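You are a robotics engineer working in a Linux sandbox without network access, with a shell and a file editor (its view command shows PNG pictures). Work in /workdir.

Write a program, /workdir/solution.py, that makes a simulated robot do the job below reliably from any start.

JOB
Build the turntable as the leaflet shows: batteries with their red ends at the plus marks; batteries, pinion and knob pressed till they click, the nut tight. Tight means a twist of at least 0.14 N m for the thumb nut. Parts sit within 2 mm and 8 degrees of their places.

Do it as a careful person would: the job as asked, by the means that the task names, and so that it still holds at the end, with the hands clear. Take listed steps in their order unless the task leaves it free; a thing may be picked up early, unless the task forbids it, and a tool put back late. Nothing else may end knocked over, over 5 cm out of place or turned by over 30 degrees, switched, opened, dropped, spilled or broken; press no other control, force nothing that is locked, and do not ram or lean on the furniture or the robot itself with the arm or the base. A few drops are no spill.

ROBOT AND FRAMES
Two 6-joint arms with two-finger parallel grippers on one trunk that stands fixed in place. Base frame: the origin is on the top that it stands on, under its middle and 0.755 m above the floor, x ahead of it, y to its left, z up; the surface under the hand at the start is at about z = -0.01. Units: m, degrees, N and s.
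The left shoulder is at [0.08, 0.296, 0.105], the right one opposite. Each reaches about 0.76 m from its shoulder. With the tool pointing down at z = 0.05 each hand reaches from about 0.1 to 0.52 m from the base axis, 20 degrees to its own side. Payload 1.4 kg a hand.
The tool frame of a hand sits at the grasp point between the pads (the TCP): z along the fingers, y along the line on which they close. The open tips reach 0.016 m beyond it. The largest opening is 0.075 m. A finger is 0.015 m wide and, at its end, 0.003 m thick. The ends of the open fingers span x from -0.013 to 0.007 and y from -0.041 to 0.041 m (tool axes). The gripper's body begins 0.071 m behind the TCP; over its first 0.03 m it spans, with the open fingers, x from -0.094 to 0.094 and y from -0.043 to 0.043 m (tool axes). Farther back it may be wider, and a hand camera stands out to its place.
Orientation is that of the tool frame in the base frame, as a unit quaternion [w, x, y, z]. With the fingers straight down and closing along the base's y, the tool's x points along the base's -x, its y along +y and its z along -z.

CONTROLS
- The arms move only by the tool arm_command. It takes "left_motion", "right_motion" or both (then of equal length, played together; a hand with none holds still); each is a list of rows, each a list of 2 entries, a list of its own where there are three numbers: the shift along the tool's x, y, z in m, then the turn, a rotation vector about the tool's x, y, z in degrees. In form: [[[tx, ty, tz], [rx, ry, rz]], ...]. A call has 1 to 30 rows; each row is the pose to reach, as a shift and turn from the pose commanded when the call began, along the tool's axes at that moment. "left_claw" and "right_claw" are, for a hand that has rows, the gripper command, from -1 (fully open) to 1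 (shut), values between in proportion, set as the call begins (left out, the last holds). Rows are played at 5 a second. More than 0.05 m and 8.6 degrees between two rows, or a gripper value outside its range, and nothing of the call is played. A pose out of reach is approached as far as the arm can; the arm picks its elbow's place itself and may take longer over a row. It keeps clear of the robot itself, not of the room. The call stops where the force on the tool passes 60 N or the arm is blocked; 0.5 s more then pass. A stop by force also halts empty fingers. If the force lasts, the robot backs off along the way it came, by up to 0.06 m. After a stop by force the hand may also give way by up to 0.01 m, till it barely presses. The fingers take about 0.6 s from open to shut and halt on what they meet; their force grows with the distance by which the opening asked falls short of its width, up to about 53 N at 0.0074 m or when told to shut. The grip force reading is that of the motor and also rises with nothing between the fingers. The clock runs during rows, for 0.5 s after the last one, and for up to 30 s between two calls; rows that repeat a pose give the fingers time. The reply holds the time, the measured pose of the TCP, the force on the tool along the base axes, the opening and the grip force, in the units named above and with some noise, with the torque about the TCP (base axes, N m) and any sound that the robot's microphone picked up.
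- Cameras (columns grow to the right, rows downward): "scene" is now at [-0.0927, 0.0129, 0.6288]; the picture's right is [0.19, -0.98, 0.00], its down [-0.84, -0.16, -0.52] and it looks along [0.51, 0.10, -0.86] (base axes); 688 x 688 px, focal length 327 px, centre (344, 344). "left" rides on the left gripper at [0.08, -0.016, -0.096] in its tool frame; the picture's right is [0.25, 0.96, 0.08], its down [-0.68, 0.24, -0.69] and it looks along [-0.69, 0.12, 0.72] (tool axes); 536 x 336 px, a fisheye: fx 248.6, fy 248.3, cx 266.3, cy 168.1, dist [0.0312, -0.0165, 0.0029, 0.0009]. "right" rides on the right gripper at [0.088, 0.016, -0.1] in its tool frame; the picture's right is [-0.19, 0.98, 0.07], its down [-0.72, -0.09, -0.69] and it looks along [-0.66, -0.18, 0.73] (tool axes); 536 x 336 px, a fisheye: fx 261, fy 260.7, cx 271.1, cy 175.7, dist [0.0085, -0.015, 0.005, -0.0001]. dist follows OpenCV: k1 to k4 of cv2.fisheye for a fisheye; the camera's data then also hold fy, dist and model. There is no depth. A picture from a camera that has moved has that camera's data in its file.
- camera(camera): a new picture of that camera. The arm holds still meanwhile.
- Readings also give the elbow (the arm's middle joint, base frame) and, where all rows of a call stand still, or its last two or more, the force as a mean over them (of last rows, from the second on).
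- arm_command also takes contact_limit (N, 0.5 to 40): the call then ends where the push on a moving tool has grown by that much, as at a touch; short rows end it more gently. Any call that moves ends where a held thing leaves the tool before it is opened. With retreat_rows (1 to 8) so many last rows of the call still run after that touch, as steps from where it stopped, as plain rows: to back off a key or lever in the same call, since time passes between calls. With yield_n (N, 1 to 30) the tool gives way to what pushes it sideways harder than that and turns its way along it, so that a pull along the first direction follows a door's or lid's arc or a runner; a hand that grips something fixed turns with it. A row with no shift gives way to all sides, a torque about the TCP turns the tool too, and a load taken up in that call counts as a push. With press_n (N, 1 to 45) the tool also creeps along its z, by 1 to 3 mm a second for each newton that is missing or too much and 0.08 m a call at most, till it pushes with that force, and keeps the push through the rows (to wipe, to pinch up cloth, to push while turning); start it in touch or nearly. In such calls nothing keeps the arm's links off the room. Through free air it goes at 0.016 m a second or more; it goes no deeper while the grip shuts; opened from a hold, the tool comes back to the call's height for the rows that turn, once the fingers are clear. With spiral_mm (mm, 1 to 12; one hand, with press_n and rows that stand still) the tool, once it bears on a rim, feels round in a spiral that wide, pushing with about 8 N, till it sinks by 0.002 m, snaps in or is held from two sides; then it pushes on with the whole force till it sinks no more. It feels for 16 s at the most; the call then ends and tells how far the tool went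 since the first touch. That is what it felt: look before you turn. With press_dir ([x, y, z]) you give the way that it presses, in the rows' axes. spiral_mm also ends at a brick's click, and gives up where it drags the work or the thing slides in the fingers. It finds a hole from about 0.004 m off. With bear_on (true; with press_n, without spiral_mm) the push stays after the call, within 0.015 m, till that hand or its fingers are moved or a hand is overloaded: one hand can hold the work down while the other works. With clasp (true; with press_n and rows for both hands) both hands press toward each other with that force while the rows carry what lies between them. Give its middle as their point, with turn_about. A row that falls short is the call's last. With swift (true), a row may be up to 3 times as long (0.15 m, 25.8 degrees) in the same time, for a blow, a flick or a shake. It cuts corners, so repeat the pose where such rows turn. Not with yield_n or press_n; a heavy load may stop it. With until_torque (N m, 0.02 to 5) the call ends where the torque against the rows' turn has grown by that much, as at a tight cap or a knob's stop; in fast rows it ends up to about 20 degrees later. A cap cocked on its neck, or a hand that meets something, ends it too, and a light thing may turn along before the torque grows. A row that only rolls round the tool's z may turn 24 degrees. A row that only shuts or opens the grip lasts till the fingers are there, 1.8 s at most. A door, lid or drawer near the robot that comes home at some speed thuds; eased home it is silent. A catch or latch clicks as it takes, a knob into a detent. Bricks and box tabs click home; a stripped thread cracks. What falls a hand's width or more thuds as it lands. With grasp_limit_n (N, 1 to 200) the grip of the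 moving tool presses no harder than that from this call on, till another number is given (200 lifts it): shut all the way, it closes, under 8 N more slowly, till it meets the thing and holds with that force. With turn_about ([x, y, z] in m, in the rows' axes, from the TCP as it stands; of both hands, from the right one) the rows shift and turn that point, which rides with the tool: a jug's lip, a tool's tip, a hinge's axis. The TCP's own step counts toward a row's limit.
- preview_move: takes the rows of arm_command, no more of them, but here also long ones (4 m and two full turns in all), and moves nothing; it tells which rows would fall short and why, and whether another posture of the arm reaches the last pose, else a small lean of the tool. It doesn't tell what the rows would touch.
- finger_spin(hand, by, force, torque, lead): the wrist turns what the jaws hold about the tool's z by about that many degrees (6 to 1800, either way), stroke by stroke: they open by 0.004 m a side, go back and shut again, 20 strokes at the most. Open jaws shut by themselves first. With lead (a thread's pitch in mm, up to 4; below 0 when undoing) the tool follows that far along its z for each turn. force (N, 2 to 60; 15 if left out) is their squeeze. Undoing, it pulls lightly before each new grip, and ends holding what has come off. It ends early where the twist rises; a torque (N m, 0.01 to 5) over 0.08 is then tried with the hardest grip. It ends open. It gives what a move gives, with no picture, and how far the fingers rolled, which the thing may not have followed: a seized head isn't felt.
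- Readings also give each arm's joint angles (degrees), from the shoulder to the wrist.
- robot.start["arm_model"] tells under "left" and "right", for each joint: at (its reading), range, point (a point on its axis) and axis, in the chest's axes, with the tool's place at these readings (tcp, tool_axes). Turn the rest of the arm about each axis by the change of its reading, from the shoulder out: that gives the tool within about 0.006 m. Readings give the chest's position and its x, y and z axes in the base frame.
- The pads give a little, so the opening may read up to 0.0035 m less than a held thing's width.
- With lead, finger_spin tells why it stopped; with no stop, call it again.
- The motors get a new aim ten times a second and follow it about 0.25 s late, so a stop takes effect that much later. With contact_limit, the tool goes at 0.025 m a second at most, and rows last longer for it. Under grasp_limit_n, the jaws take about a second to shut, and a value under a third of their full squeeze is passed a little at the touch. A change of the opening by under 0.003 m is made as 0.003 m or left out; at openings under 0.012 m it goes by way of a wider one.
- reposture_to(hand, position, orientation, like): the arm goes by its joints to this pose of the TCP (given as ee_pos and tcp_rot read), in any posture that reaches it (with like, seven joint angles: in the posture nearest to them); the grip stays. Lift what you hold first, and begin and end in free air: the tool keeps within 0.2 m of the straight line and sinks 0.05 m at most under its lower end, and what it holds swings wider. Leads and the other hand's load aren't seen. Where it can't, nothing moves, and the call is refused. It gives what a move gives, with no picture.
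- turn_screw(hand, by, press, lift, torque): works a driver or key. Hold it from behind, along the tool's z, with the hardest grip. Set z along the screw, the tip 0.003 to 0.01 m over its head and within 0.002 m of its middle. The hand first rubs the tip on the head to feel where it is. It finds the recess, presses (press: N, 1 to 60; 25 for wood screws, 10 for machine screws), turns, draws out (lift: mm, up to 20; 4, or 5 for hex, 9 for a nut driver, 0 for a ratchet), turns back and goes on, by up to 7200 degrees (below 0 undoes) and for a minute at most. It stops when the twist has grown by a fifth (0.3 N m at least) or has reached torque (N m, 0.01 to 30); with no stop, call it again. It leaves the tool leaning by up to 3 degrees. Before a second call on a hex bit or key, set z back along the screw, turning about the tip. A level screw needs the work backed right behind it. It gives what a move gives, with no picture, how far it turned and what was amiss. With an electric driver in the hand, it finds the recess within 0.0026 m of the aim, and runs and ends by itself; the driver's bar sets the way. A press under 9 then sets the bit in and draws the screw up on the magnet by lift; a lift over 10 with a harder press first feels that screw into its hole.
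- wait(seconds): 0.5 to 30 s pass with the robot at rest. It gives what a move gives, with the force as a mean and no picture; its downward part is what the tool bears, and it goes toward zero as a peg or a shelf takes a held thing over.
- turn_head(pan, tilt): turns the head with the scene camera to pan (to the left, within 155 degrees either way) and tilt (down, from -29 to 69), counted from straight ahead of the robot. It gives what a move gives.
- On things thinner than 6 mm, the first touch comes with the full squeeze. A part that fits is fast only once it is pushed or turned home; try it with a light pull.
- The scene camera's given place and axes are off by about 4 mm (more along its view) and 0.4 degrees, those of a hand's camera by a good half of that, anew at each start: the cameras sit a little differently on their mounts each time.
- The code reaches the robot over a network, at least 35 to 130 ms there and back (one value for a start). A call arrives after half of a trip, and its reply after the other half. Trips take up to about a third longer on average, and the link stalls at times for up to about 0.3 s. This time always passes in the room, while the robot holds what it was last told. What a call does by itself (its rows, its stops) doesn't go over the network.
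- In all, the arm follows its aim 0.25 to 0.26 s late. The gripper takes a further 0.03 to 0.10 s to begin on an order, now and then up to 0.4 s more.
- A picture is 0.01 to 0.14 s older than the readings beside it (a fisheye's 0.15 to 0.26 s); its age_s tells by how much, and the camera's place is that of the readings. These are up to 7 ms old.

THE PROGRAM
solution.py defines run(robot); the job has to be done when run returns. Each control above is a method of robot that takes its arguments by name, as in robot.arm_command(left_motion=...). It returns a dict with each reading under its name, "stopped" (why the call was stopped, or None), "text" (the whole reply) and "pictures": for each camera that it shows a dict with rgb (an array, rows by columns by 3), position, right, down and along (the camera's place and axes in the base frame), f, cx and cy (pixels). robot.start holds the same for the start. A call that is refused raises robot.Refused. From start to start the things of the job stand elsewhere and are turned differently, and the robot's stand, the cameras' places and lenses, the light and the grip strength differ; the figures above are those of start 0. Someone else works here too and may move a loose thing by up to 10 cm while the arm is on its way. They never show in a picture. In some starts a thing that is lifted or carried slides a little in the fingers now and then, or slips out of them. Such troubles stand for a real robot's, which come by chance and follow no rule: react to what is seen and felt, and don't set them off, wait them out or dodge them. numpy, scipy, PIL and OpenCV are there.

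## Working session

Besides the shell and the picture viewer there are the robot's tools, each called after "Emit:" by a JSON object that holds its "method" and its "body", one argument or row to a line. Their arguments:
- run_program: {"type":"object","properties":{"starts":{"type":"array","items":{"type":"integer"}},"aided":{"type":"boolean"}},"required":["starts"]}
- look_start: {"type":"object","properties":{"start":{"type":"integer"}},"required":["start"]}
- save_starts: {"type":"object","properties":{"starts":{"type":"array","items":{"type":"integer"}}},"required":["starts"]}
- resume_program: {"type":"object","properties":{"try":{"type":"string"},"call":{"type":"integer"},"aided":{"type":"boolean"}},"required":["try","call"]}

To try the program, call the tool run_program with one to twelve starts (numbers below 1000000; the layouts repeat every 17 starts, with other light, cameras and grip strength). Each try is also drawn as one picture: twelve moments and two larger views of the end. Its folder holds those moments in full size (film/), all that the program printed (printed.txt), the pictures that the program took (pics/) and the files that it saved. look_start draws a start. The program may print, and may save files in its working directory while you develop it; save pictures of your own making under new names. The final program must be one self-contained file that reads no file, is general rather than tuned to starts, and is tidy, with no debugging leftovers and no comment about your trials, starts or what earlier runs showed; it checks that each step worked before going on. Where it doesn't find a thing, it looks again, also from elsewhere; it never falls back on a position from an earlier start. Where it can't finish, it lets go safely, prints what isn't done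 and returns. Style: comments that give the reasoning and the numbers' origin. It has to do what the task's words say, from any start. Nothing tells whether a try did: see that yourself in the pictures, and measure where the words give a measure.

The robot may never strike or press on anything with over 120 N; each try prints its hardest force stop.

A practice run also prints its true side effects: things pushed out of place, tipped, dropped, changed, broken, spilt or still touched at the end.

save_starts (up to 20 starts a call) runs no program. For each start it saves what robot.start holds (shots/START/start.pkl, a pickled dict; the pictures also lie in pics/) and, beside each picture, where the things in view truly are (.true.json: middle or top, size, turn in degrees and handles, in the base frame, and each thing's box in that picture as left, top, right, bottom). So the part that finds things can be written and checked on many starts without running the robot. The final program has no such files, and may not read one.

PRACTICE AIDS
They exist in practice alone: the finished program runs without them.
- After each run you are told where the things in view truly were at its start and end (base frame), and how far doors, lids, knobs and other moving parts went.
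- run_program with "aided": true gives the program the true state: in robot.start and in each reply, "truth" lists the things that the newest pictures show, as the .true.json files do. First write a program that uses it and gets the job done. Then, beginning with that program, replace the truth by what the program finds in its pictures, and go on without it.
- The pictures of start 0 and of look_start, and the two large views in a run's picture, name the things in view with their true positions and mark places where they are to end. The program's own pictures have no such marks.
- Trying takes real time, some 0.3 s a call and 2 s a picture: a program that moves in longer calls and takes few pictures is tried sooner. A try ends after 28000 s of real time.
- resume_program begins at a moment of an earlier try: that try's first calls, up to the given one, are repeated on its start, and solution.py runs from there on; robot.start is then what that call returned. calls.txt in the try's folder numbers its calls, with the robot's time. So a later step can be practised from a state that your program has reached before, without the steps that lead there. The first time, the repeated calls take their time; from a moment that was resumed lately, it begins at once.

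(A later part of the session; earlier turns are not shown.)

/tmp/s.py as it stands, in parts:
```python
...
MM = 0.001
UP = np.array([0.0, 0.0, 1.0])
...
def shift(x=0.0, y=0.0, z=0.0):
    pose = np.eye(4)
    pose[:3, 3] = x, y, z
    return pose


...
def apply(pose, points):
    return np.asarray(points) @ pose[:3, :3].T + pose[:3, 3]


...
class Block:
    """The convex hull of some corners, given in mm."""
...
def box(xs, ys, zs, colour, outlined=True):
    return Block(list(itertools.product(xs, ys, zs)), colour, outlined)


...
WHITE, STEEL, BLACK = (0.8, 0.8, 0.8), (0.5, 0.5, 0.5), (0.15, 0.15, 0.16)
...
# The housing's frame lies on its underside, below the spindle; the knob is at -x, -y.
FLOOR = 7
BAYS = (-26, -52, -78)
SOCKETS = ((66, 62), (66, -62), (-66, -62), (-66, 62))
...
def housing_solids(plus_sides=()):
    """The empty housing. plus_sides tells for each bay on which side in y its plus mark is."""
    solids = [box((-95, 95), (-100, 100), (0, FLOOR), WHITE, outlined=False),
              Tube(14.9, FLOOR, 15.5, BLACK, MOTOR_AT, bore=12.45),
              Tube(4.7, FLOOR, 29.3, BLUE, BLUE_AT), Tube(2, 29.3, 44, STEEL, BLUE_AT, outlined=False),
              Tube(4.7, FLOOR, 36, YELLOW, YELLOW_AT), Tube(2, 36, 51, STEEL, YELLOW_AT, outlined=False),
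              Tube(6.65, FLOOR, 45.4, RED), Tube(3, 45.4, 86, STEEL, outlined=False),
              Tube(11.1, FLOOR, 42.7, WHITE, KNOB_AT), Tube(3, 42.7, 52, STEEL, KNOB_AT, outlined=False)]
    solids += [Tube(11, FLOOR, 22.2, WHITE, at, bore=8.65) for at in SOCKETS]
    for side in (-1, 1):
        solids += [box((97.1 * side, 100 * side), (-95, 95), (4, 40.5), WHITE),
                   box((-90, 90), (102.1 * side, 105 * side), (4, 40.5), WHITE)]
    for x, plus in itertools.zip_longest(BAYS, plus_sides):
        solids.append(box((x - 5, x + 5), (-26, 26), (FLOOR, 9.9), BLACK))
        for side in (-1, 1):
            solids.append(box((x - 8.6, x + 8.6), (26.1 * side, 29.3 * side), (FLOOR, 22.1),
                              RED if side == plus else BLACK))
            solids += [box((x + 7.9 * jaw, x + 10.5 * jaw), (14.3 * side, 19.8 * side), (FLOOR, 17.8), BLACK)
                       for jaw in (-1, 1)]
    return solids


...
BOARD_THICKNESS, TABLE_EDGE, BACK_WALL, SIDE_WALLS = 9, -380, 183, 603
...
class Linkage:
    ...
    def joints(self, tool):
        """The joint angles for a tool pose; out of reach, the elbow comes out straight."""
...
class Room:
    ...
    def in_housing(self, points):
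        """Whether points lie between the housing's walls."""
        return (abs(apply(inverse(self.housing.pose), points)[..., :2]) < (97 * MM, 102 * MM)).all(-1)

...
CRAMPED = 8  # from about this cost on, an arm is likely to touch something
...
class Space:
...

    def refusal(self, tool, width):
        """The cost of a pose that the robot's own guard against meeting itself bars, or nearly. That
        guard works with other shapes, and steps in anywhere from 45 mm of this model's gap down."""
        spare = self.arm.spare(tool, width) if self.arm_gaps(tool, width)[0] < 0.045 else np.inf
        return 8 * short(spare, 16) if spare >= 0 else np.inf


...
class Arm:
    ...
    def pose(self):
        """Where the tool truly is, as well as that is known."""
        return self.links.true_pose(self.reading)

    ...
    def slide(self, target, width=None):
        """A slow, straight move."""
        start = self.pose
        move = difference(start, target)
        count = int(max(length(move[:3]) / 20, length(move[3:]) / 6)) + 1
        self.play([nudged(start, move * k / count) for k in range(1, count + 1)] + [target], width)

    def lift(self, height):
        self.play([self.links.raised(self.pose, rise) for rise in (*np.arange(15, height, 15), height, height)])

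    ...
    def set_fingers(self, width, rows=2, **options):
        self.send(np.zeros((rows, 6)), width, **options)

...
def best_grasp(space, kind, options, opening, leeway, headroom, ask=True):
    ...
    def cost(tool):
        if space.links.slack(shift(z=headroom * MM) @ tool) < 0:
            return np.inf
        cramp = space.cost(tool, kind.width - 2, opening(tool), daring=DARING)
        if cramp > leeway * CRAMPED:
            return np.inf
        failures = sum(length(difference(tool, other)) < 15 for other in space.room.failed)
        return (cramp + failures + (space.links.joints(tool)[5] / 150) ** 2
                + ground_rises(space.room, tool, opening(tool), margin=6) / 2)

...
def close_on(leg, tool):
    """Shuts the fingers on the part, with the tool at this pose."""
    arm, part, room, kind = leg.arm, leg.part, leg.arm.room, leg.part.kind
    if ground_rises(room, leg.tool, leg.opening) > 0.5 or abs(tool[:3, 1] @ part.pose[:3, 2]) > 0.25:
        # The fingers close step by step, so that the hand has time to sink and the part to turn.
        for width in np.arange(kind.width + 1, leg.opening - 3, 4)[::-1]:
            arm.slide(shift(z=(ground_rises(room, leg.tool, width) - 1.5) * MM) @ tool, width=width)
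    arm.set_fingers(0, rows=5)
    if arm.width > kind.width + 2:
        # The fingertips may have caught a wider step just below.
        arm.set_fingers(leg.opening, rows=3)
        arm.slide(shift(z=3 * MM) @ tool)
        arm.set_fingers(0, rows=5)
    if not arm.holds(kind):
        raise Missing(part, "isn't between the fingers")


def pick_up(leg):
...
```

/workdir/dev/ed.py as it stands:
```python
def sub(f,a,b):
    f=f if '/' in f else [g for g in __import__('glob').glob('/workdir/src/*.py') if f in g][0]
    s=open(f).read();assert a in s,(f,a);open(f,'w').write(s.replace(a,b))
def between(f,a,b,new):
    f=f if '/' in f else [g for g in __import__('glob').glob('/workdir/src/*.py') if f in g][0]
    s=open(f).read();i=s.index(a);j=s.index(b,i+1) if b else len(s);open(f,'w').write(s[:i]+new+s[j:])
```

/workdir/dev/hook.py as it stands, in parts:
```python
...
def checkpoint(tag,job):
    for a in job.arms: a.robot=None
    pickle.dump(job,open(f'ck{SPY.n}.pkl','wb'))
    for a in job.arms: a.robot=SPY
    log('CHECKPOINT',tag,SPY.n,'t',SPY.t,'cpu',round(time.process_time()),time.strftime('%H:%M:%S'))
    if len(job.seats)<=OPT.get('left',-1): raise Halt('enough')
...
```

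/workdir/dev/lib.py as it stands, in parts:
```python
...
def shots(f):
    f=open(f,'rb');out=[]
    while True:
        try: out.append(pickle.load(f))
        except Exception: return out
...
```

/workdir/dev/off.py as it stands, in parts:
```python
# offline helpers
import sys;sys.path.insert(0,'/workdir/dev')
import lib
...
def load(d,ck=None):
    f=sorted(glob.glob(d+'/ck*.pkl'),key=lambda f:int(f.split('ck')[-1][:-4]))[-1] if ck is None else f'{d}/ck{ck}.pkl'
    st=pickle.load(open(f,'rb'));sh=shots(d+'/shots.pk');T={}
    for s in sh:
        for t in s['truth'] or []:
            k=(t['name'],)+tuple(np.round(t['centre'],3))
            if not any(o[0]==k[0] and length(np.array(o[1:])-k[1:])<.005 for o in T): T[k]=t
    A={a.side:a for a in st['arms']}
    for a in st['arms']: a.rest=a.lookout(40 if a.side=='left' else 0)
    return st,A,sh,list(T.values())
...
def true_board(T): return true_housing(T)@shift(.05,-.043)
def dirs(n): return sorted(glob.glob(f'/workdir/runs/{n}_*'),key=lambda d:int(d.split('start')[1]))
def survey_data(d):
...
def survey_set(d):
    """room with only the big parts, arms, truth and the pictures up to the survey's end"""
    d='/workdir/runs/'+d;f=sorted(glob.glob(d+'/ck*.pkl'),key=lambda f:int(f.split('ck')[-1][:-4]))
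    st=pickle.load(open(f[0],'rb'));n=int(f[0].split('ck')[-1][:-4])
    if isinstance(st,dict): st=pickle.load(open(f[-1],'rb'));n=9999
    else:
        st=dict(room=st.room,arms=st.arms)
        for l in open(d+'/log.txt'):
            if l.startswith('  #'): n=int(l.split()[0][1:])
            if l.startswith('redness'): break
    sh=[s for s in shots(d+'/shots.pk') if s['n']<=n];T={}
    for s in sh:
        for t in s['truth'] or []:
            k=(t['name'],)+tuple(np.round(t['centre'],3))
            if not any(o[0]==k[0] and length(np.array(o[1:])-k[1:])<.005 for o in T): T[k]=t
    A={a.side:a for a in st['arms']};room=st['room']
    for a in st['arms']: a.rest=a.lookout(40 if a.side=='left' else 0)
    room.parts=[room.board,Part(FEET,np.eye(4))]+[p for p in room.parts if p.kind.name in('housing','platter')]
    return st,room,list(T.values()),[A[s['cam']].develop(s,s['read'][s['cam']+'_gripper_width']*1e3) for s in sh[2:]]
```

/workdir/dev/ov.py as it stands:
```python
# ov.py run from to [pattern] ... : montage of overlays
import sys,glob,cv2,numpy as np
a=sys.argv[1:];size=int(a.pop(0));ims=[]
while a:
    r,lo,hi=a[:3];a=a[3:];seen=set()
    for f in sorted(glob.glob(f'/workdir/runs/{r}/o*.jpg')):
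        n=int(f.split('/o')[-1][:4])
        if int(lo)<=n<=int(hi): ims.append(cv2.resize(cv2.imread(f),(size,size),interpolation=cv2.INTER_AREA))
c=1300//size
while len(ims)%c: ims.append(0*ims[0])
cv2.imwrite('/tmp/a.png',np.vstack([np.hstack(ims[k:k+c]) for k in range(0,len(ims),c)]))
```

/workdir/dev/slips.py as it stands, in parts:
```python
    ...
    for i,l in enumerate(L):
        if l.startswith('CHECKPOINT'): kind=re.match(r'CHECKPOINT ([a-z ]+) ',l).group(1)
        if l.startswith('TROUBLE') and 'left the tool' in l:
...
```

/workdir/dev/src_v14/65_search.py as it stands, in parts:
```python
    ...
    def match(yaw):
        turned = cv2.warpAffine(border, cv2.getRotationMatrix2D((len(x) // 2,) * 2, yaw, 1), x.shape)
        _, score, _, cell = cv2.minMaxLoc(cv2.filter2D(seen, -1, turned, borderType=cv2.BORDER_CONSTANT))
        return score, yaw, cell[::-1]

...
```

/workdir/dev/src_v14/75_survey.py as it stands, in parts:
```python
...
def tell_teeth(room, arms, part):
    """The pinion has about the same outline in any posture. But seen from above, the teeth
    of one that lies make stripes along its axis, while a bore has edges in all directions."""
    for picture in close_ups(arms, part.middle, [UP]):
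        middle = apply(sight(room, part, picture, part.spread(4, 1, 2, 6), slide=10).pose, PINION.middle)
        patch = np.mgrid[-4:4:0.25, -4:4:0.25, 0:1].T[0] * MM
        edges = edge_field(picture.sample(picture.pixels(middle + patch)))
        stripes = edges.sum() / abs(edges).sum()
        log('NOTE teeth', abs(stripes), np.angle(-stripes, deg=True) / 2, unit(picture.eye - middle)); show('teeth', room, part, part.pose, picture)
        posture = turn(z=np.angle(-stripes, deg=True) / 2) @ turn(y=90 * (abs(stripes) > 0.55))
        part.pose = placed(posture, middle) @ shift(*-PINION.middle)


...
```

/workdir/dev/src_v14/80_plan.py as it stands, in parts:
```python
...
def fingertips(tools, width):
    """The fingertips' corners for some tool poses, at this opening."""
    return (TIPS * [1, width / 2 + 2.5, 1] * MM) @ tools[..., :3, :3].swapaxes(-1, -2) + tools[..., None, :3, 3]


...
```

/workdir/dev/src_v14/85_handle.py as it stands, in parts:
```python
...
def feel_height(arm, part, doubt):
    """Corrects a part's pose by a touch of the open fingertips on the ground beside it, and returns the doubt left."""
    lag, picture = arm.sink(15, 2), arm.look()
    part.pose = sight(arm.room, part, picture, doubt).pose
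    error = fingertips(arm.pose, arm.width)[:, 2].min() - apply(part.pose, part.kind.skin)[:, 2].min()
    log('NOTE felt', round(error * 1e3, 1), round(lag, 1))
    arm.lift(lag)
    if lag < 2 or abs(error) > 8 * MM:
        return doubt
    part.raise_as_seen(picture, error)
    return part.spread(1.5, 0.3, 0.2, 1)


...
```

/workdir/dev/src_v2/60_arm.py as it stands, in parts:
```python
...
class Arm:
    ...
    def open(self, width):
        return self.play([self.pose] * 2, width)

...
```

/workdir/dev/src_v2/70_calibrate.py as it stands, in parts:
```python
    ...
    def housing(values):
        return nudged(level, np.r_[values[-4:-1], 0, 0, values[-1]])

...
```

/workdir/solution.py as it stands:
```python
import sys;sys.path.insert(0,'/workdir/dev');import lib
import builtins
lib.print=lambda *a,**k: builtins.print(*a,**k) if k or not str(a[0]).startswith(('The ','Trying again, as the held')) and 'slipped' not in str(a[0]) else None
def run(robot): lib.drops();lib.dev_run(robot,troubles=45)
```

Emit:
{"method": "run_program", "body": {
  "starts": [200,201,202,205],
  "aided": true
}}

```text
start 200: the program ran to its end; ended at 5570 s after 2556 calls; force stops 0; side effects: none; picture: runs/067_start200/film.png
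truly, at the start (base frame, m): motor middle [0.344, -0.035, 0.01], turned -77.0 degrees; blue gear middle [0.128, 0.507, 0.001], turned -66.0 degrees; red gear middle [0.345, 0.389, 0.011], turned 173.0 degrees; ball post middle [0.244, 0.319, 0.025], turned -162.0 degrees; ball post middle [0.265, 0.433, 0.025], turned -9.0 degrees; ball post middle [0.226, 0.478, 0.001], turned -100.0 degrees; ball post middle [0.222, 0.509, 0.016], turned 165.0 degrees; platter middle [0.369, -0.355, 0.014], turned 26.0 degrees; pinion middle [0.384, -0.019, 0.0], turned -105.0 degrees; battery middle [0.52, -0.041, 0.01], turned -46.0 degrees; battery middle [0.383, -0.105, 0.001], turned -101.0 degrees; battery middle [0.437, -0.096, 0.009], turned 4.0 degrees; thumb nut middle [0.272, -0.438, 0.01], turned -63.0 degrees; speed knob middle [0.149, -0.315, 0.003], turned 86.0 degrees; turntable housing middle [0.341, 0.149, 0.045], turned -96.0 degrees; blue backdrop board middle [0.386, 0.101, 0.003], turned -96.0 degrees
truly, at the end (base frame, m): 
Trying again, as the motor isn't where it was.
Trying again, as the pinion isn't where it was.
Trying again, as the hand has met something.
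Trying again, as the pinion isn't where it was.
Trying again, as the pinion isn't where it was.
Trying again, as the pinion leaves the hand less room than it seemed.
Trying again, as the pinion isn't where it was.
Trying again, as the pinion isn't where it was.
Trying again, as the pinion leaves the hand less room than it seemed.
Trying again, as the pinion isn't where it was.
Trying again, as the pinion isn't where it was.
Trying again, as the pinion isn't where it was.
Trying again, as the pinion leaves the hand less room than it seemed.
Trying again, as the pinion isn't where it was.
Trying again, as the pinion isn't where it was.
DEFEAT the pinion doesn't get into its place
Trying again, as the hand doesn't get down to the yellow gear.
Trying again, as the hand doesn't get down to the yellow gear.
Trying again, as the hand doesn't get down to the yellow gear.
Trying again, as the hand doesn't get down to the yellow gear.
Trying again, as the hand doesn't get down to the yellow gear.
Trying again, as the hand doesn't get down to the yellow gear.
Trying again, as the hand doesn't get down to the yellow gear.
Trying again, as the hand doesn't get down to the yellow gear.
Trying again, as the hand doesn't get down to the yellow gear.
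Trying again, as the hand doesn't get down to the yellow gear.
Trying again, as the hand doesn't get down to the yellow gear.
Trying again, as the yellow gear isn't between the fingers.
Trying again, as the hand doesn't get down to the yellow gear.
Trying again, as the hand doesn't get down to the yellow gear.
DEFEAT the yellow gear doesn't get into its place
Trying again, as the ball post leaves the hand less room than it seemed.
Trying again, as the ball post isn't between the fingers.
ended Halt('troubles')

start 201: the program ran to its end; ended at 3134 s after 2029 calls; force stops 0; side effects: none; picture: runs/067_start201/film.png
truly, at the start (base frame, m): motor middle [0.153, -0.14, 0.018], turned 164.0 degrees; blue gear middle [0.307, 0.362, 0.009], turned 53.0 degrees; yellow gear middle [0.286, 0.58, 0.009], turned 109.0 degrees; red gear middle [0.303, 0.449, 0.01], turned 132.0 degrees; ball post middle [0.224, 0.37, 0.025], turned 99.0 degrees; ball post middle [0.251, 0.431, 0.025], turned 46.0 degrees; ball post middle [0.219, 0.465, 0.025], turned 19.0 degrees; ball post middle [0.138, 0.56, 0.016], turned 92.0 degrees; platter middle [0.377, -0.33, 0.013], turned -20.0 degrees; pinion middle [0.28, -0.067, -0.001], turned 178.0 degrees; battery middle [0.477, 0.066, 0.009], turned 91.0 degrees; battery middle [0.364, -0.066, 0.0], turned -42.0 degrees; battery middle [0.378, 0.02, 0.0], turned 170.0 degrees; thumb nut middle [0.2, -0.378, 0.009], turned -56.0 degrees; speed knob middle [0.159, -0.264, 0.01], turned -146.0 degrees; blue backdrop board middle [0.348, 0.154, 0.002], turned -94.0 degrees
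truly, at the end (base frame, m): ball post middle [0.253, 0.248, 0.031], turned 56.0 degrees; ball post middle [0.383, 0.122, 0.031], turned -50.0 degrees; platter middle [0.319, 0.185, 0.065], turned -25.0 degrees; battery middle [0.24, 0.187, 0.019], turned -91.0 degrees; thumb nut middle [0.318, 0.185, 0.084], turned -168.0 degrees; speed knob middle [0.232, 0.098, 0.052], turned -5.0 degrees; turntable leaflet middle [0.458, 0.504, 0.134], turned -94.0 degrees; turntable housing middle [0.318, 0.185, 0.045], turned -91.0 degrees; blue backdrop board middle [0.358, 0.148, 0.002], turned -94.0 degrees
Trying again, as the motor isn't where it was.
Trying again, as the pinion isn't between the fingers.
Trying again, as the pinion doesn't click.
Trying again, as the pinion isn't where it was.
Trying again, as the hand has met something.
Trying again, as the ball post leaves the hand less room than it seemed.
Trying again, as the hand has met something.
Trying again, as the hand has met something.
Trying again, as the hand has met something.
Trying again, as the ball post isn't between the fingers.
Trying again, as the ball post isn't where it was.
Trying again, as the ball post isn't between the fingers.
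Trying again, as the ball post isn't between the fingers.
Trying again, as the ball post isn't between the fingers.
Trying again, as the ball post isn't between the fingers.
Trying again, as the ball post isn't where it was.
Trying again, as the housing isn't where it was.
Trying again, as the platter leaves the hand less room than it seemed.
Trying again, as the thumb nut leaves the hand less room than it seemed.
built

start 202: the program ran to its end; ended at 2069 s after 1429 calls; force stops 0; side effects: none; picture: runs/067_start202/film.png
truly, at the start (base frame, m): motor middle [0.298, 0.035, 0.01], turned 68.0 degrees; blue gear middle [0.072, 0.583, 0.001], turned -70.0 degrees; yellow gear middle [0.236, 0.394, 0.01], turned 74.0 degrees; red gear middle [0.243, 0.458, 0.012], turned 129.0 degrees; ball post middle [0.182, 0.376, 0.026], turned 33.0 degrees; ball post middle [0.16, 0.412, 0.026], turned 126.0 degrees; ball post middle [0.149, 0.451, 0.026], turned 88.0 degrees; ball post middle [0.221, 0.578, 0.026], turned 123.0 degrees; platter middle [0.421, -0.283, 0.014], turned 73.0 degrees; pinion middle [0.188, -0.034, 0.0], turned -94.0 degrees; battery middle [0.459, 0.073, 0.01], turned -25.0 degrees; battery middle [0.162, 0.053, 0.001], turned -78.0 degrees; battery middle [0.378, 0.009, 0.001], turned -6.0 degrees; thumb nut middle [0.22, -0.346, 0.011], turned -86.0 degrees; turntable leaflet middle [0.384, 0.547, 0.136], turned -86.0 degrees; turntable housing middle [0.282, 0.22, 0.046], turned -86.0 degrees
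truly, at the end (base frame, m): motor middle [0.312, 0.271, 0.025], turned 132.0 degrees; ball post middle [0.345, 0.285, 0.032], turned -82.0 degrees; ball post middle [0.214, 0.278, 0.032], turned 90.0 degrees; platter middle [0.283, 0.219, 0.066], turned 154.0 degrees; pinion middle [0.312, 0.271, 0.038], turned 107.0 degrees; battery middle [0.231, 0.217, 0.021], turned -87.0 degrees; battery middle [0.257, 0.218, 0.02], turned -87.0 degrees; thumb nut middle [0.283, 0.219, 0.086], turned 126.0 degrees; speed knob middle [0.204, 0.126, 0.053], turned 51.0 degrees; turntable leaflet middle [0.384, 0.547, 0.136], turned -86.0 degrees; turntable housing middle [0.283, 0.219, 0.046], turned -87.0 degrees; blue backdrop board middle [0.334, 0.18, 0.004], turned -86.0 degrees; carton leaflet middle [0.255, -0.275, -0.208], turned -176.0 degrees
Trying again, as the motor leaves the hand less room than it seemed.
Trying again, as the pinion doesn't click.
built

start 205: the program ran to its end; ended at 3163 s after 1614 calls; force stops 0; side effects: none; picture: runs/067_start205/film.png
truly, at the start (base frame, m): motor middle [0.222, -0.169, 0.017], turned -23.0 degrees; blue gear middle [0.302, 0.289, 0.008], turned 42.0 degrees; yellow gear middle [0.295, 0.52, 0.008], turned 59.0 degrees; red gear middle [0.312, 0.416, 0.01], turned 83.0 degrees; ball post middle [0.241, 0.299, 0.024], turned -21.0 degrees; ball post middle [0.234, 0.343, 0.024], turned 42.0 degrees; ball post middle [0.211, 0.423, 0.024], turned -79.0 degrees; ball post middle [0.16, 0.507, 0.015], turned 77.0 degrees; platter middle [0.431, -0.347, 0.012], turned 42.0 degrees; pinion middle [0.35, -0.031, -0.002], turned 134.0 degrees; battery middle [0.303, -0.424, 0.008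], turned 150.0 degrees; battery middle [0.207, -0.356, 0.008], turned -78.0 degrees; battery middle [0.377, -0.17, 0.008], turned -55.0 degrees; thumb nut middle [0.284, -0.314, 0.009], turned 37.0 degrees; speed knob middle [0.247, -0.445, 0.009], turned -131.0 degrees; turntable housing middle [0.33, 0.136, 0.044], turned -90.0 degrees
truly, at the end (base frame, m): ball post middle [0.259, 0.205, 0.03], turned -16.0 degrees; platter middle [0.323, 0.14, 0.064], turned 155.0 degrees; pinion middle [0.409, 0.045, 0.014], turned 138.0 degrees; battery middle [0.245, 0.143, 0.018], turned -92.0 degrees; thumb nut middle [0.323, 0.141, 0.084], turned -108.0 degrees; speed knob middle [0.236, 0.054, 0.051], turned 5.0 degrees; turntable leaflet middle [0.455, 0.455, 0.134], turned -90.0 degrees; turntable housing middle [0.323, 0.141, 0.044], turned -92.0 degrees; blue backdrop board middle [0.38, 0.093, 0.002], turned -90.0 degrees
Trying again, as the pinion isn't where it was.
Trying again, as the pinion isn't where it was.
Trying again, as the pinion isn't where it was.
Trying again, as the pinion isn't where it was.
Trying again, as the hand has met something.
Trying again, as the pinion isn't where it was.
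Trying again, as the pinion isn't where it was.
Trying again, as the pinion isn't where it was.
Trying again, as the pinion isn't where it was.
Trying again, as the hand has met something.
Trying again, as the hand has met something.
Trying again, as the hand has met something.
Trying again, as the pinion isn't where it was.
Trying again, as the pinion isn't where it was.
DEFEAT the pinion doesn't get into its place
built
```

```bash
cd /workdir && cat > dev/dr.py <<'E'
# dr.py run kind : where the part truly is at each FIND / TROUBLE
import sys,re;sys.path.insert(0,'/workdir/dev')
from off import *
d='/workdir/runs/'+sys.argv[1];name=sys.argv[2];T=[(s['n'],[t for t in s['truth'] or [] if t['name']==name]) for s in shots(d+'/shots.pk')]
n=0;kind=None;last=None;k=0
for l in open(d+'/log.txt'):
    if l.startswith('  #'): n=int(l.split()[0][1:])
    if l.startswith('CHECKPOINT'): kind=re.match(r'CHECKPOINT ([a-z ]+) ',l).group(1)
    if kind==name and l.startswith(('FIND','DROP','TROUBLE','NOTE teeth','NOTE felt','loose')) and 'test' not in l and 'slipped' not in l:
        t=[t for m,t in T if m<=n and t][-1];s=str([(np.round(np.array(o['centre'])*1e3).astype(int).tolist(),o['tilt']) for o in t])
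        if l.startswith('loose'): print('m'+l.split()[-1],end=' ');continue
        print(n,re.sub(r'(\d\d)\.\d+',r'\1',re.sub(r' +',' ',l.strip().replace(name,'')))[:70],s if s!=last else '');last=s;k+=1
        if k>int(sys.argv[3]): break
E
python dev/dr.py 067_start200 pinion 22; echo; python dev/dr.py 067_start205 pinion 18; echo;  python dev/dr.py 067_start200 "yellow gear" 4
```

```text
m0.68 m0.68 480 NOTE felt 3.2 2.6 [([384, -19, 0], 0)]
491 DROP [400 65 86] [([385, -19, 46], 4)]
505 FIND 0 0.58 [419 47 17] [-0.11 0.98 -0.15] [([419, 46, 15], 90)]
510 FIND 1 0.57 [418 43 18] [-0.99 -0.13 -0.01] 
513 NOTE teeth 0.95213246 8.001015 [-0.06 0.1 0.99] 
m0.78 m0.1 517 TROUBLE the isn't where it was 
529 FIND 0 0.64 [418 44 17 ] [0.99 0.12 0.03] 
532 NOTE teeth 0.9537478 8.699683 [-0.05 0.11 0.99] 
m0.76 m0.59 540 TROUBLE the hand has met something 
m0.07 543 TROUBLE the isn't where it was 
555 FIND 0 0.56 [419 44 18] [-0.99 -0.17 -0.01] 
560 FIND 1 0.43 [420 48 9.81] [-0.05 1. 0.04] 
564 FIND 2 0.42 [ 296 -145 2.25] [ 0.32 -0.72 0.62] 
615 FIND 3 0.4 [ 426 -162 2.3 ] [ 0.08 1. -0.05] 
620 FIND 4 0.37 [ 9.12 -82 4.07] [-0.82 0.58 -0. ] 
622 FIND 5 0.36 [ 425 -158 0.33] [-0.99 0.13 0. ] 
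687 FIND 6 0.36 [ 425 -158 0.33] [-0.99 0.13 0. ] 
692 FIND 7 0.36 [418 46 10] [-0.13 0.99 0.04] 
697 FIND 8 0.36 [416 43 10 ] [-0.12 -0.97 -0.23] 
699 NOTE teeth 0.9638371 8.226948 [-0.07 0.11 0.99] 
m0.07 701 TROUBLE the isn't where it was 
713 FIND 0 0.52 [419 43 10] [ 0.07 -0.99 0.08] 
718 FIND 1 0.41 [268 317 9.24] [ 0.71 -0.7 0.04] 

m0.78 m0.64 453 NOTE felt 0.6 2.4 [([350, -31, -2], 0)]
467 DROP [376 53 86] [([350, -29, 43], 2)]
481 FIND 0 0.66 [419 41 14] [-0.7 -0.72 -0.02] [([418, 42, 14], 90)]
484 NOTE teeth 0.9179644 49 [-0.04 0.09 0.99] 
m0.29 m0.26 488 TROUBLE the isn't where it was 
501 FIND 0 0.68 [418 41 15] [-0.61 -0.79 -0.01] 
504 NOTE teeth 0.9451772 49 [-0.04 0.1 0.99] 
m0.29 m0.19 508 TROUBLE the isn't where it was 
521 FIND 0 0.53 [418 41 14] [-0.57 -0.82 0.04] 
526 FIND 1 0.54 [418 39 14] [-0.68 -0.73 0.04] 
530 FIND 2 0.56 [418 41 14] [-0.67 -0.74 -0. ] 
532 NOTE teeth 0.9410807 49 [-0.04 0.08 1. ] 
m0.72 m0.2 536 TROUBLE the isn't where it was 
549 FIND 0 0.46 [418 41 15] [-0.65 -0.76 0.04] 
554 FIND 1 0.51 [418 40 14] [-0.73 -0.68 0.08] 
558 FIND 2 0.51 [418 41 14] [0.66 0.75 0.01] 
560 NOTE teeth 0.94191545 49 [-0.05 0.09 0.99] 
m0.58 m0.18 564 TROUBLE the isn't where it was 
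577 FIND 0 0.49 [418 41 14] [-0.62 -0.78 0.06] 

m0.72 m0.6 1671 DROP [288 47 89] [([205, 4, 43], 1)]
1685 FIND 0 0.4 [291 -28 1.09] [0.01 0.05 1. ] 
1689 FIND 1 0.45 [292 -28 2.61] [0.01 0.04 1. ] 
1693 FIND 2 0.42 [288 -29 4.71] [0.02 0.05 1. ] 
1745 FIND 3 0.42 [288 -29 4.71] [0.02 0.05 1. ] 
```

```bash
cd /workdir && python dev/ov.py 210 067_start200 513 545 067_start205 484 508 067_start200 1745 1775
```

```text
(no output)
```

View /tmp/a.png

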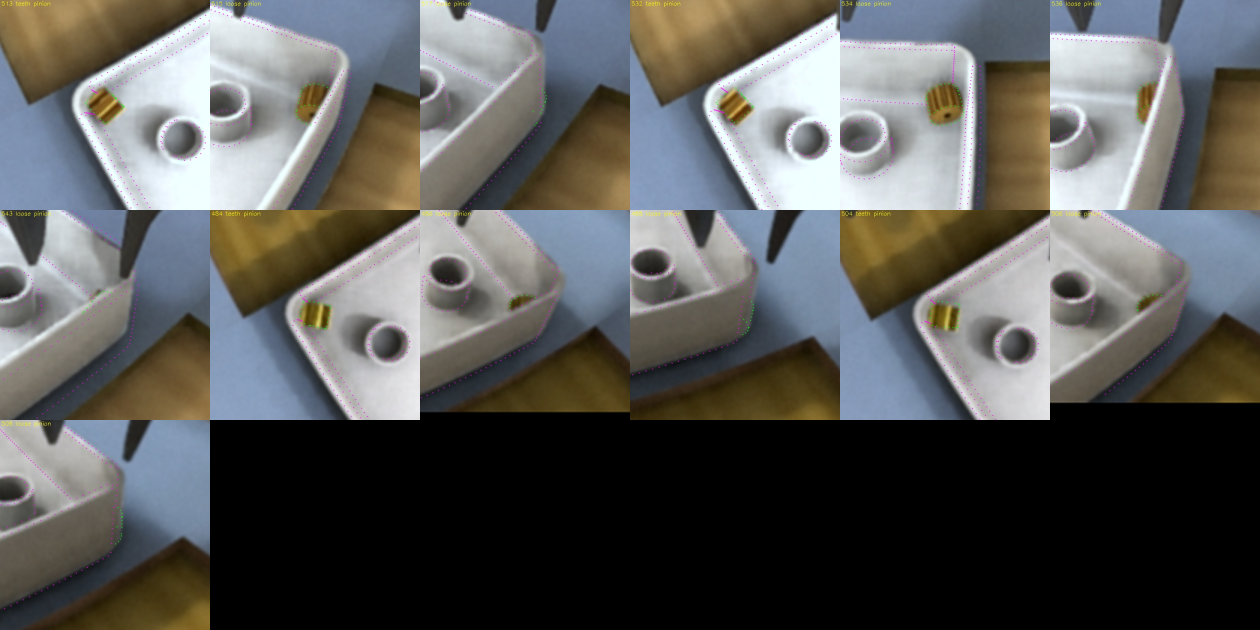

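```bash
cd /workdir && python dev/dr.py 067_start200 "yellow gear" 12 | tail -8; python dev/dr.py 067_start201 "ball post" 30 | cut -c1-200; ls runs/067_start200/o*yellow* | sed -n 4,6p; ls runs/067_start201/o*post* | wc -l
```

```text
1750 FIND 4 0.44 [289 -28 4.17] [0.01 0.06 1. ] 
1754 FIND 5 0.41 [293 -39 2.69] [ 0.03 -0.05 1. ] 
1818 FIND 6 0.41 [293 -39 2.69] [ 0.03 -0.05 1. ] 
m0.51 m0.39 1840 TROUBLE the hand doesn't get down to the  [([292, -32, 1], 178)]
m0.43 m0.36 1863 TROUBLE the hand doesn't get down to the  [([292, -30, 1], 178)]
m0.41 m0.42 1885 TROUBLE the hand doesn't get down to the  [([290, -28, 1], 178)]
m0.5 m0.35 1908 TROUBLE the hand doesn't get down to the  [([288, -24, 1], 179)]
m0.42 m0.43 1931 TROUBLE the hand doesn't get down to the  [([286, -23, 1], 179)]
m0.61 m0.65 944 DROP [279 351 117 ] [([224, 369, 72], 1), ([251, 431, 25], 0), ([219, 465, 25], 0), ([138, 560, 16], 0)]
957 FIND 0 0.75 [256 317 9.05] [ 1. -0.08 -0.02] [([252, 317, 10], 90), ([251, 431, 25], 0), ([219, 465, 25], 0), ([138, 560, 16], 0)]
m0.79 m0.83 m0.86 m0.85 m0.87 m0.82 m0.59 m0.67 1091 TROUBLE the hand has met something [([252, 317, 10], 90), ([372, 257, 31], 0), ([363, 134, 31], 0), ([231, 143, 31], 0)]
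m0.76 m0.57 1097 TROUBLE the leaves the hand less room than it seemed [([263, 316, 10], 90), ([382, 252, 31], 0), ([369, 128, 31], 0), ([237, 142, 31], 0)]
m0.75 m0.35 1108 TROUBLE the hand has met something 
m0.79 m0.76 1118 TROUBLE the hand has met something [([263, 316, 10], 90), ([382, 247, 31], 0), ([382, 123, 31], 0), ([250, 122, 31], 0)]
m0.72 m0.63 1140 TROUBLE the hand has met something [([262, 314, 10], 90), ([382, 247, 31], 0), ([382, 123, 31], 0), ([250, 122, 31], 0)]
m0.62 m0.44 1163 TROUBLE the isn't between the fingers [([269, 340, 10], 90), ([382, 247, 31], 0), ([382, 123, 31], 0), ([250, 122, 31], 0)]
1174 FIND 0 0.67 [278 336 7.94] [ 0.97 -0.25 -0.02] [([273, 337, 10], 90), ([382, 247, 31], 0), ([382, 123, 31], 0), ([250, 122, 31], 0)]
m0.64 m0.74 m0.26 1216 TROUBLE the isn't where it was [([141, 549, 1], 90), ([382, 247, 31], 0), ([382, 123, 31], 0), ([250, 122, 31], 0)]
1227 FIND 0 0.68 [137 549 -0.22] [ 0.74 0.68 -0.01] 
m0.8 m0.81 1260 TROUBLE the isn't between the fingers 
1271 FIND 0 0.65 [135 543 -0.76] [ 0.76 0.65 -0.05] [([138, 542, 1], 90), ([382, 247, 31], 0), ([382, 123, 31], 0), ([250, 122, 31], 0)]
m0.8 m0.81 1304 TROUBLE the isn't between the fingers 
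1315 FIND 0 0.59 [131 540 0.19] [ 0.83 0.55 -0.02] [([134, 539, 1], 90), ([382, 247, 31], 0), ([382, 123, 31], 0), ([250, 122, 31], 0)]
1319 FIND 1 0.56 [131 540 -0.21] [ 0.83 0.55 -0.02] 
m0.77 m0.69 1351 TROUBLE the isn't between the fingers 
1362 FIND 0 0.65 [134 529 -0.28] [ 0.86 0.51 -0.04] [([136, 528, 1], 90), ([382, 247, 31], 0), ([382, 123, 31], 0), ([250, 122, 31], 0)]
m0.76 m0.72 1394 TROUBLE the isn't between the fingers 
1405 FIND 0 0.64 [133 520 -1.15] [ 0.88 0.47 -0.05] [([135, 518, 1], 90), ([382, 247, 31], 0), ([382, 123, 31], 0), ([250, 122, 31], 0)]
m0.73 m0.75 m0.33 1452 TROUBLE the isn't where it was [([160, 476, 1], 90), ([382, 247, 31], 0), ([382, 123, 31], 0), ([250, 122, 31], 0)]
1463 FIND 0 0.73 [159 478 0.25] [ 1. 0.02 -0.03] 
m0.79 m0.63 m0.8 m0.8 m0.83 1517 TROUBLE the housing isn't where it was [([240, 267, 117], 0), ([382, 247, 31], 0), ([382, 123, 31], 0), ([250, 122, 31], 0)]
m0.84 m0.84 m0.82 
runs/067_start200/o1821_loose_yellow_gear.jpg
runs/067_start200/o1823_loose_yellow_gear.jpg
runs/067_start200/o1843_loose_yellow_gear.jpg
76
```

```bash
cd /workdir && dev/lg 067_start201 1227 1260 190 | grep -v "^way\|^housing\|^slid" | cut -c1-165 | sed 's/stops so far.*//' | head -48
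```

```text
FIND ball post 0 0.68 [137.37 549.96 -0.22] [0.74 0.68 -0.01]
 #1228 t1882.7 l 12 [-88.2 -13.8 52.1] {'claw': -1.0} -> [136.2 535.9 72.5] F [0.5, 0.0, -0.4] w 74.2 0.0 
ends 0.21 0.81
 #1230 t1888.8 l 25 [-61.6 25.7 3.1] {'claw': -1.0} -> [78.7 498.2 71.5] F [0.7, 1.5, -0.3] w 74.2 0.1 
ends 0.21 1.0
 #1232 t1894.9 l 25 [-93.6 24.2 23.8] {'claw': -1.0} -> [149.3 568.2 75.7] F [-0.1, -1.0, 0.0] w 74.2 0.0 
ends 0.43 0.83
 #1234 t1898.9 l 16 [-25.9 53.9 16. ] {'claw': -1.0} -> [132.5 510.3 75.5] F [-0.1, 1.8, 0.4] w 74.2 0.0 
ends 0.43 0.96
 #1236 t1902.5 l 14 [-36.5 -31.9 0.7] {'claw': -1.0} -> [174.7 535.3 73.9] F [0.6, -1.1, -0.4] w 74.2 0.1 
ends 0.58 0.83
CHECKPOINT ball post 1237 t 1902.5 cpu 393 19:45:18
plan ball post [137.42 550.68 0.09] 1 inf []
plan ball post [137.42 550.68 0.09] 1.3 30.5 [[121.0, 536.0, 0.0], (0, 43.0, 32.0), [140.0, 490.0, -8.0], (0, 0.0, 29.0), [241.0, 266.0, 7.0]]
first grasp 19.7 z [-0.52 -0.27 -0.81] y [-0. -0.95 0.31] 49
 #1238 t1914.8 l 5 [-31.1 -56.8 14.4] {'claw': -0.32} -> [152.6 596.2 60.4] F [0.9, 2.2, 0.1] w 49.5 0.0 
loose ball post [-0.31 -1.7 0.99] [0.01 -0.21 -0.03] 0.91 75 mark 0.8
 #1240 t1916.2 l 3 [8.3 47. 10.1] -> [151.6 549.7 54.7] F [1.6, 1.9, 1.4] w 49.5 0.0 
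loose ball post [0.7 -0.09 -0.23] [0.5 -0.31 -0.05] 0.89 80 mark 0.81
cramp 0.7 0.5 2.5
 #1242 t1917.3 l 2 [9.4 -1.1 11.7] -> [153.8 546.7 43.4] F [0.3, -0.6, 0.3] w 49.5 0.0 
 #1243 t1918.2 l 2 [1.3 -1.8 2.7] -> [153.5 545.6 38.4] F [-0.7, -0.3, -0.2] w 49.5 0.1 
 #1244 t1919.2 l 2 [-1.2 -1.4 -1.8] -> [154.5 547.6 38.9] F [0.2, -0.6, 0.7] w 49.5 0.0 
 #1245 t1920.1 l 2 [5.3 -3.6 10.4] -> [153.1 547.2 27.4] F [0.3, -0.5, -0.8] w 49.5 0.0 
 #1246 t1921.1 l 2 [2.7 -1.9 3.4] -> [153.4 547. 23.3] F [-0.6, -1.0, 1.9] w 49.5 0.1 
at grasp [0.06 0.96 0.18 -0.19 -0.14 0.21] 5.2
TRUTH ball post [0.141, 0.549, 0.001] -47.0 90 belief-true [-3.1 0.5 0.3] foot in housing 
 #1248 t1922.1 l 2 [1. -1.7 1.6] {'claw': -0.2} -> [153.8 547.5 22.6] F [-0.9, -1.3, 3.2] w 45.2 0.1 
 #1249 t1923.1 l 2 [0.8 -1.5 1.9] {'claw': -0.09} -> [154.3 548.8 21.8] F [0.7, -0.9, 3.6] w 41.3 0.0 
 #1250 t1924.2 l 2 [0.6 -0.2 2.4] {'claw': 0.01} -> [154. 550.2 20.9] F [1.5, -0.2, 4.5] w 37.0 0.1 
 #1251 t1925.2 l 2 [1. 1.2 2.4] {'claw': 0.12} -> [154.3 551.1 19.9] F [2.4, 2.9, 5.7] w 33.0 0.2 
 #1252 t1926.1 l 2 [0.8 2.2 2.5] {'claw': 0.23} -> [155. 551.4 19.2] F [1.0, 0.0, 5.3] w 29.0 0.6 
 #1253 t1927.1 l 2 [0.2 2.6 2.9] {'claw': 0.33} -> [154.6 547.4 19. ] F [1.9, 1.9, 6.0] w 25.4 0.2 
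 #1254 t1928.0 l 2 [-0.1 -1.4 2. ] {'claw': 0.44} -> [154.2 546.2 19.3] F [0.9, 1.6, 5.4] w 22.8 8.4 
 #1255 t1929.0 l 2 [0.4 -2.9 2.2] {'claw': 0.55} -> [153.7 546.5 19.1] F [1.6, 2.2, 8.2] w 22.1 33.7 
 #1256 t1930.5 l 5 [0. 0. 0.] {'claw': 1.0} -> [153.6 546.7 19.1] F [3.6, 2.8, 9.2] w 21.8 52.8 
 #1257 t1931.9 l 3 [0. 0. 0.] {'claw': -0.32} -> [153. 537. 23.9] F [3.5, 0.7, 11.6] w 49.5 0.1 
 #1258 t1932.8 l 2 [-0.8 -11.6 -1.2] -> [152.7 537.9 23.2] F [3.8, -1.2, 10.2] w 49.2 0.0 
 #1259 t1934.6 l 5 [0. 0. 0.] {'claw': 1.0} -> [152.3 547.6 18.4] F [2.0, 1.2, 9.4] w 20.8 54.4 
 #1260 t1935.7 l 2 [0. 0. 0.] {'claw': -0.32} -> [152.3 538. 23.1] F [1.8, -1.1, 11.5] w 49.2 0.1 
TROUBLE the ball post isn't between the fingers
```

```bash
cd /workdir && cat > /tmp/e8.py <<'E'
import sys;sys.path.insert(0,'/workdir/dev')
from ed import *
sub('85_','''    if arm.width > kind.width + 2:
        # The fingertips may have caught a wider step just below.
        arm.set_fingers(leg.opening, rows=3)
        arm.slide(shift(z=3 * MM) @ tool)
''','''    if arm.width > kind.width + 2:
        if abs(part.pose[2, 2]) > 0.7:
            # The fingertips may have caught a wider step just below.
            arm.set_fingers(leg.opening, rows=3)
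            arm.slide(shift(z=3 * MM) @ tool)
        else:
            # A part that lies jammed askew turns straight once it is above the board's edge.
            arm.lift(BOARD_THICKNESS + 8)
''')
sub('25_','''                   box((-90, 90), (102.1 * side, 105 * side), (4, 40.5), WHITE)]
''','''                   box((-90, 90), (102.1 * side, 105 * side), (4, 40.5), WHITE)]
        solids += [Block([(x * end, y * side, z) for x, y in ((97.1, 93), (100, 95), (97, 102), (90, 105), (88, 102.1))
                          for z in (4, 40.5)], WHITE, outlined=False) for end in (-1, 1)]
''')
sub('80_','''        return (cramp + failures + (space.links.joints(tool)[5] / 150) ** 2
''','''        return (cramp + failures + CRAMPED * space.is_blind(tool) + (space.links.joints(tool)[5] / 150) ** 2
''')
sub('55_','''    def refusal(self, tool, width):''','''    def is_blind(self, tool):
        """Whether a wall of the housing stands between the camera and the fingertips."""
        sight_line = apply(tool, np.linspace(16 * MM * UP, self.arm.mount[:3, 3], 30))
        inside = self.room.in_housing(sight_line[sight_line[:, 2] < self.room.housing.pose[2, 3] + WALL * MM])
        return inside.any() and not inside.all()

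    def refusal(self, tool, width):''')
sub('25_','FLOOR = 7\n','FLOOR, WALL = 7, 40.5\n')
sub('25_','(4, 40.5)','(4, WALL)')
E
python /tmp/e8.py; python dev/build.py /tmp/s.py; dev/stub "'067_start201/ck1237.pkl',troubles=3,left=3"
```

```text
undefined set() unused set()
unused in cast {'lying'}
unused in outline {'eye'}
2462 lines
```

Emit:
{"method": "resume_program", "body": {
  "try": "067_start201",
  "call": 1237,
  "aided": true
}}

```text
start 201: the program ran to its end; ended at 2196 s after 196 calls; force stops 0; side effects: none; picture: runs/068_start201/film.png
truly, at the start (base frame, m): motor middle [0.153, -0.14, 0.018], turned 164.0 degrees; blue gear middle [0.307, 0.362, 0.009], turned 53.0 degrees; yellow gear middle [0.286, 0.58, 0.009], turned 109.0 degrees; red gear middle [0.303, 0.449, 0.01], turned 132.0 degrees; ball post middle [0.224, 0.37, 0.025], turned 99.0 degrees; ball post middle [0.251, 0.431, 0.025], turned 46.0 degrees; ball post middle [0.219, 0.465, 0.025], turned 19.0 degrees; ball post middle [0.138, 0.56, 0.016], turned 92.0 degrees; platter middle [0.377, -0.33, 0.013], turned -20.0 degrees; pinion middle [0.28, -0.067, -0.001], turned 178.0 degrees; battery middle [0.477, 0.066, 0.009], turned 91.0 degrees; battery middle [0.364, -0.066, 0.0], turned -42.0 degrees; battery middle [0.378, 0.02, 0.0], turned 170.0 degrees; thumb nut middle [0.2, -0.378, 0.009], turned -56.0 degrees; speed knob middle [0.159, -0.264, 0.01], turned -146.0 degrees; blue backdrop board middle [0.348, 0.154, 0.002], turned -94.0 degrees
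truly, at the end (base frame, m): motor middle [0.348, 0.235, 0.024], turned 105.0 degrees; blue gear middle [0.361, 0.212, 0.038], turned -84.0 degrees; yellow gear middle [0.351, 0.185, 0.044], turned 81.0 degrees; red gear middle [0.315, 0.184, 0.055], turned -24.0 degrees; ball post middle [0.249, 0.246, 0.031], turned 177.0 degrees; ball post middle [0.382, 0.247, 0.031], turned -27.0 degrees; ball post middle [0.382, 0.123, 0.031], turned -48.0 degrees; ball post middle [0.25, 0.122, 0.031], turned -16.0 degrees; platter middle [0.387, -0.336, 0.013], turned -20.0 degrees; pinion middle [0.348, 0.235, 0.036], turned 114.0 degrees; battery middle [0.238, 0.184, 0.019], turned -89.0 degrees; battery middle [0.29, 0.184, 0.019], turned -90.0 degrees; battery middle [0.264, 0.184, 0.019], turned -89.0 degrees; thumb nut middle [0.209, -0.385, 0.009], turned -56.0 degrees; speed knob middle [0.168, -0.27, 0.01], turned -146.0 degrees; turntable housing middle [0.316, 0.184, 0.045], turned -90.0 degrees
Trying again, as the ball post isn't between the fingers.
Trying again, as the ball post isn't between the fingers.
Trying again, as the housing isn't where it was.
The ball post is in its place.
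ended Halt('enough')
```

```bash
cd /workdir; dev/lg 068_start201 1250 1290 190 | grep -v "^way\|^housing\|^slid" | cut -c1-150 | sed 's/stops so far.*//' | head -30; grep -h -A400 "NOTE felt" runs/067_*/log.txt | grep "NOTE felt\|^PECK \[\|^LOWER\|^CHECK" | awk '/NOTE felt/{p=1;printf "\n"} /^CHECK/{p=0} p{gsub(/[][]/," "); if($1=="NOTE") printf "felt %s ",$3; else if($1=="PECK") printf "P %s(%s) ",$6,$7; else printf "L %s ",$4}'
```

```text
 #1250 t1922.8 l 2 [0.3 0.7 2.1] {'claw': 0.01} -> [155.1 550.7 20.8] F [0.6, 1.0, 3.9] w 37.3 0.0 
 #1251 t1923.8 l 2 [0.2 1.7 2.6] {'claw': 0.12} -> [154.9 550.8 20. ] F [3.1, 3.1, 4.9] w 33.3 0.0 
 #1252 t1924.7 l 2 [0.3 1.8 2.4] {'claw': 0.23} -> [154.8 551.2 19.4] F [2.1, 2.4, 4.9] w 29.0 0.1 
 #1253 t1925.7 l 2 [0.4 2.2 2.4] {'claw': 0.33} -> [155.2 547. 19.1] F [1.3, 1.8, 6.3] w 25.4 0.9 
 #1254 t1926.7 l 2 [-0.7 -1.9 1.8] {'claw': 0.44} -> [153.9 546.7 19. ] F [1.3, 0.5, 4.5] w 23.1 10.4 
 #1255 t1928.1 l 2 [0.6 -2.4 1.5] {'claw': 0.55} -> [153.9 546.7 18.9] F [1.0, 1.0, 6.4] w 22.4 30.9 
 #1256 t1929.7 l 5 [0. 0. 0.] {'claw': 1.0} -> [153.8 546.6 18.9] F [2.2, 0.9, 7.0] w 22.1 52.0 
 #1257 t1930.8 l 3 [-8.3 5.7 -13.2] -> [151. 542.9 21.8] F [0.3, 1.5, -0.4] w 20.5 43.8 
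 #1258 t1932.4 l 5 [0. 0. 0.] {'claw': 1.0} -> [151. 542.9 21.8] F [0.5, 1.7, 0.2] w 20.5 44.2 
 #1259 t1933.5 l 2 [0. 0. 0.] {'claw': -0.32} -> [150.9 542.5 23.3] F [2.3, 1.4, 2.9] w 49.5 0.1 
TROUBLE the ball post isn't between the fingers
 #1260 t1934.9 l 4 [-19.5 13. -30.2] -> [149.2 542.3 60.8] F [0.4, 0.8, 0.5] w 49.5 0.1 
 #1261 t1938.6 l 15 [-40.5 29.8 -46.5] {'claw': -1.0} -> [136.4 525.8 126. ] F [0.2, -0.2, -0.7] w 74.6 0.0 
 #1263 t1940.1 l 4 [-28.3 -70. -3.4] {'claw': -1.0} -> [210. 533.5 129.3] F [-0.5, -2.8, -1.4] w 74.6 0.0 
 #1265 t1942.6 l 9 [-27.7 116.8 3.8] {'claw': -1.0} -> [131.7 619.5 126.2] F [-0.4, -1.1, -1.0] w 74.6 0.0 
 #1267 t1946.0 l 13 [59. -99.9 5.8] {'claw': -1.0} -> [62.5 526.3 126.8] F [0.8, 1.0, 0.7] w 74.6 0.1 
 #1269 t1949.0 l 11 [68.2 -66. 1.7] {'claw': -1.0} -> [126.2 456.1 126.6] F [-0.8, 1.6, 0.5] w 74.6 0.1 
FIND ball post 0 0.66 [134.04 541.02 -0.64] [0.79 0.62 -0.04]
 #1271 t1955.1 l 21 [-70. 46.3 51.5] {'claw': -1.0} -> [170.7 526.4 71.6] F [-0.3, 0.7, 0.8] w 74.6 0.1 
ends 0.16 0.78
 #1273 t1960.4 l 22 [-87.3 51. 4.3] {'claw': -1.0} -> [74.5 490.5 72. ] F [1.0, 1.2, 0.8] w 74.6 0.0 
ends 0.15 1.0
 #1275 t1966.7 l 25 [-68.5 1. 21.1] {'claw': -1.0} -> [136.2 528.6 70.7] F [-0.2, 1.6, 0.2] w 74.6 0.0 
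ends 0.35 0.8
 #1277 t1970.7 l 16 [-12.7 26.2 -3.8] {'claw': -1.0} -> [126.5 499.2 75.3] F [-0.7, -0.9, -0.5] w 74.6 0.0 
ends 0.36 0.95
 #1279 t1974.2 l 14 [-39.7 -33.2 0.6] {'claw': -1.0} -> [173.1 528. 72.3] F [1.4, 1.2, -0.2] w 74.6 0.0 
ends 0.51 0.76
CHECKPOINT ball post 1280 t 1974.2 cpu 15 21:19:54
plan ball post [134.09 542.06 0.16] 1 inf []

felt 3.2 
felt 2.4 
felt 4.8 
felt 2.3 P 2.45(2.4) P -5.27(-0.0) L -0.94 
felt 1.3 P 2.51(2.4) P -6.98(0.0) L 0.16 
felt 0.0 P -7.27(0.0) L 1.62 
felt 3.2 
felt 2.1 P -6.83(0.0) L 0.98 
felt 1.6 P 2.24(2.4) P -6.44(0.0) L -0.15 
felt -1.4 
felt 0.5 P -7.83(0.0) L 1.74 
felt 0.6 
felt 0.0 P -5.57(0.0) L 1.44 
```

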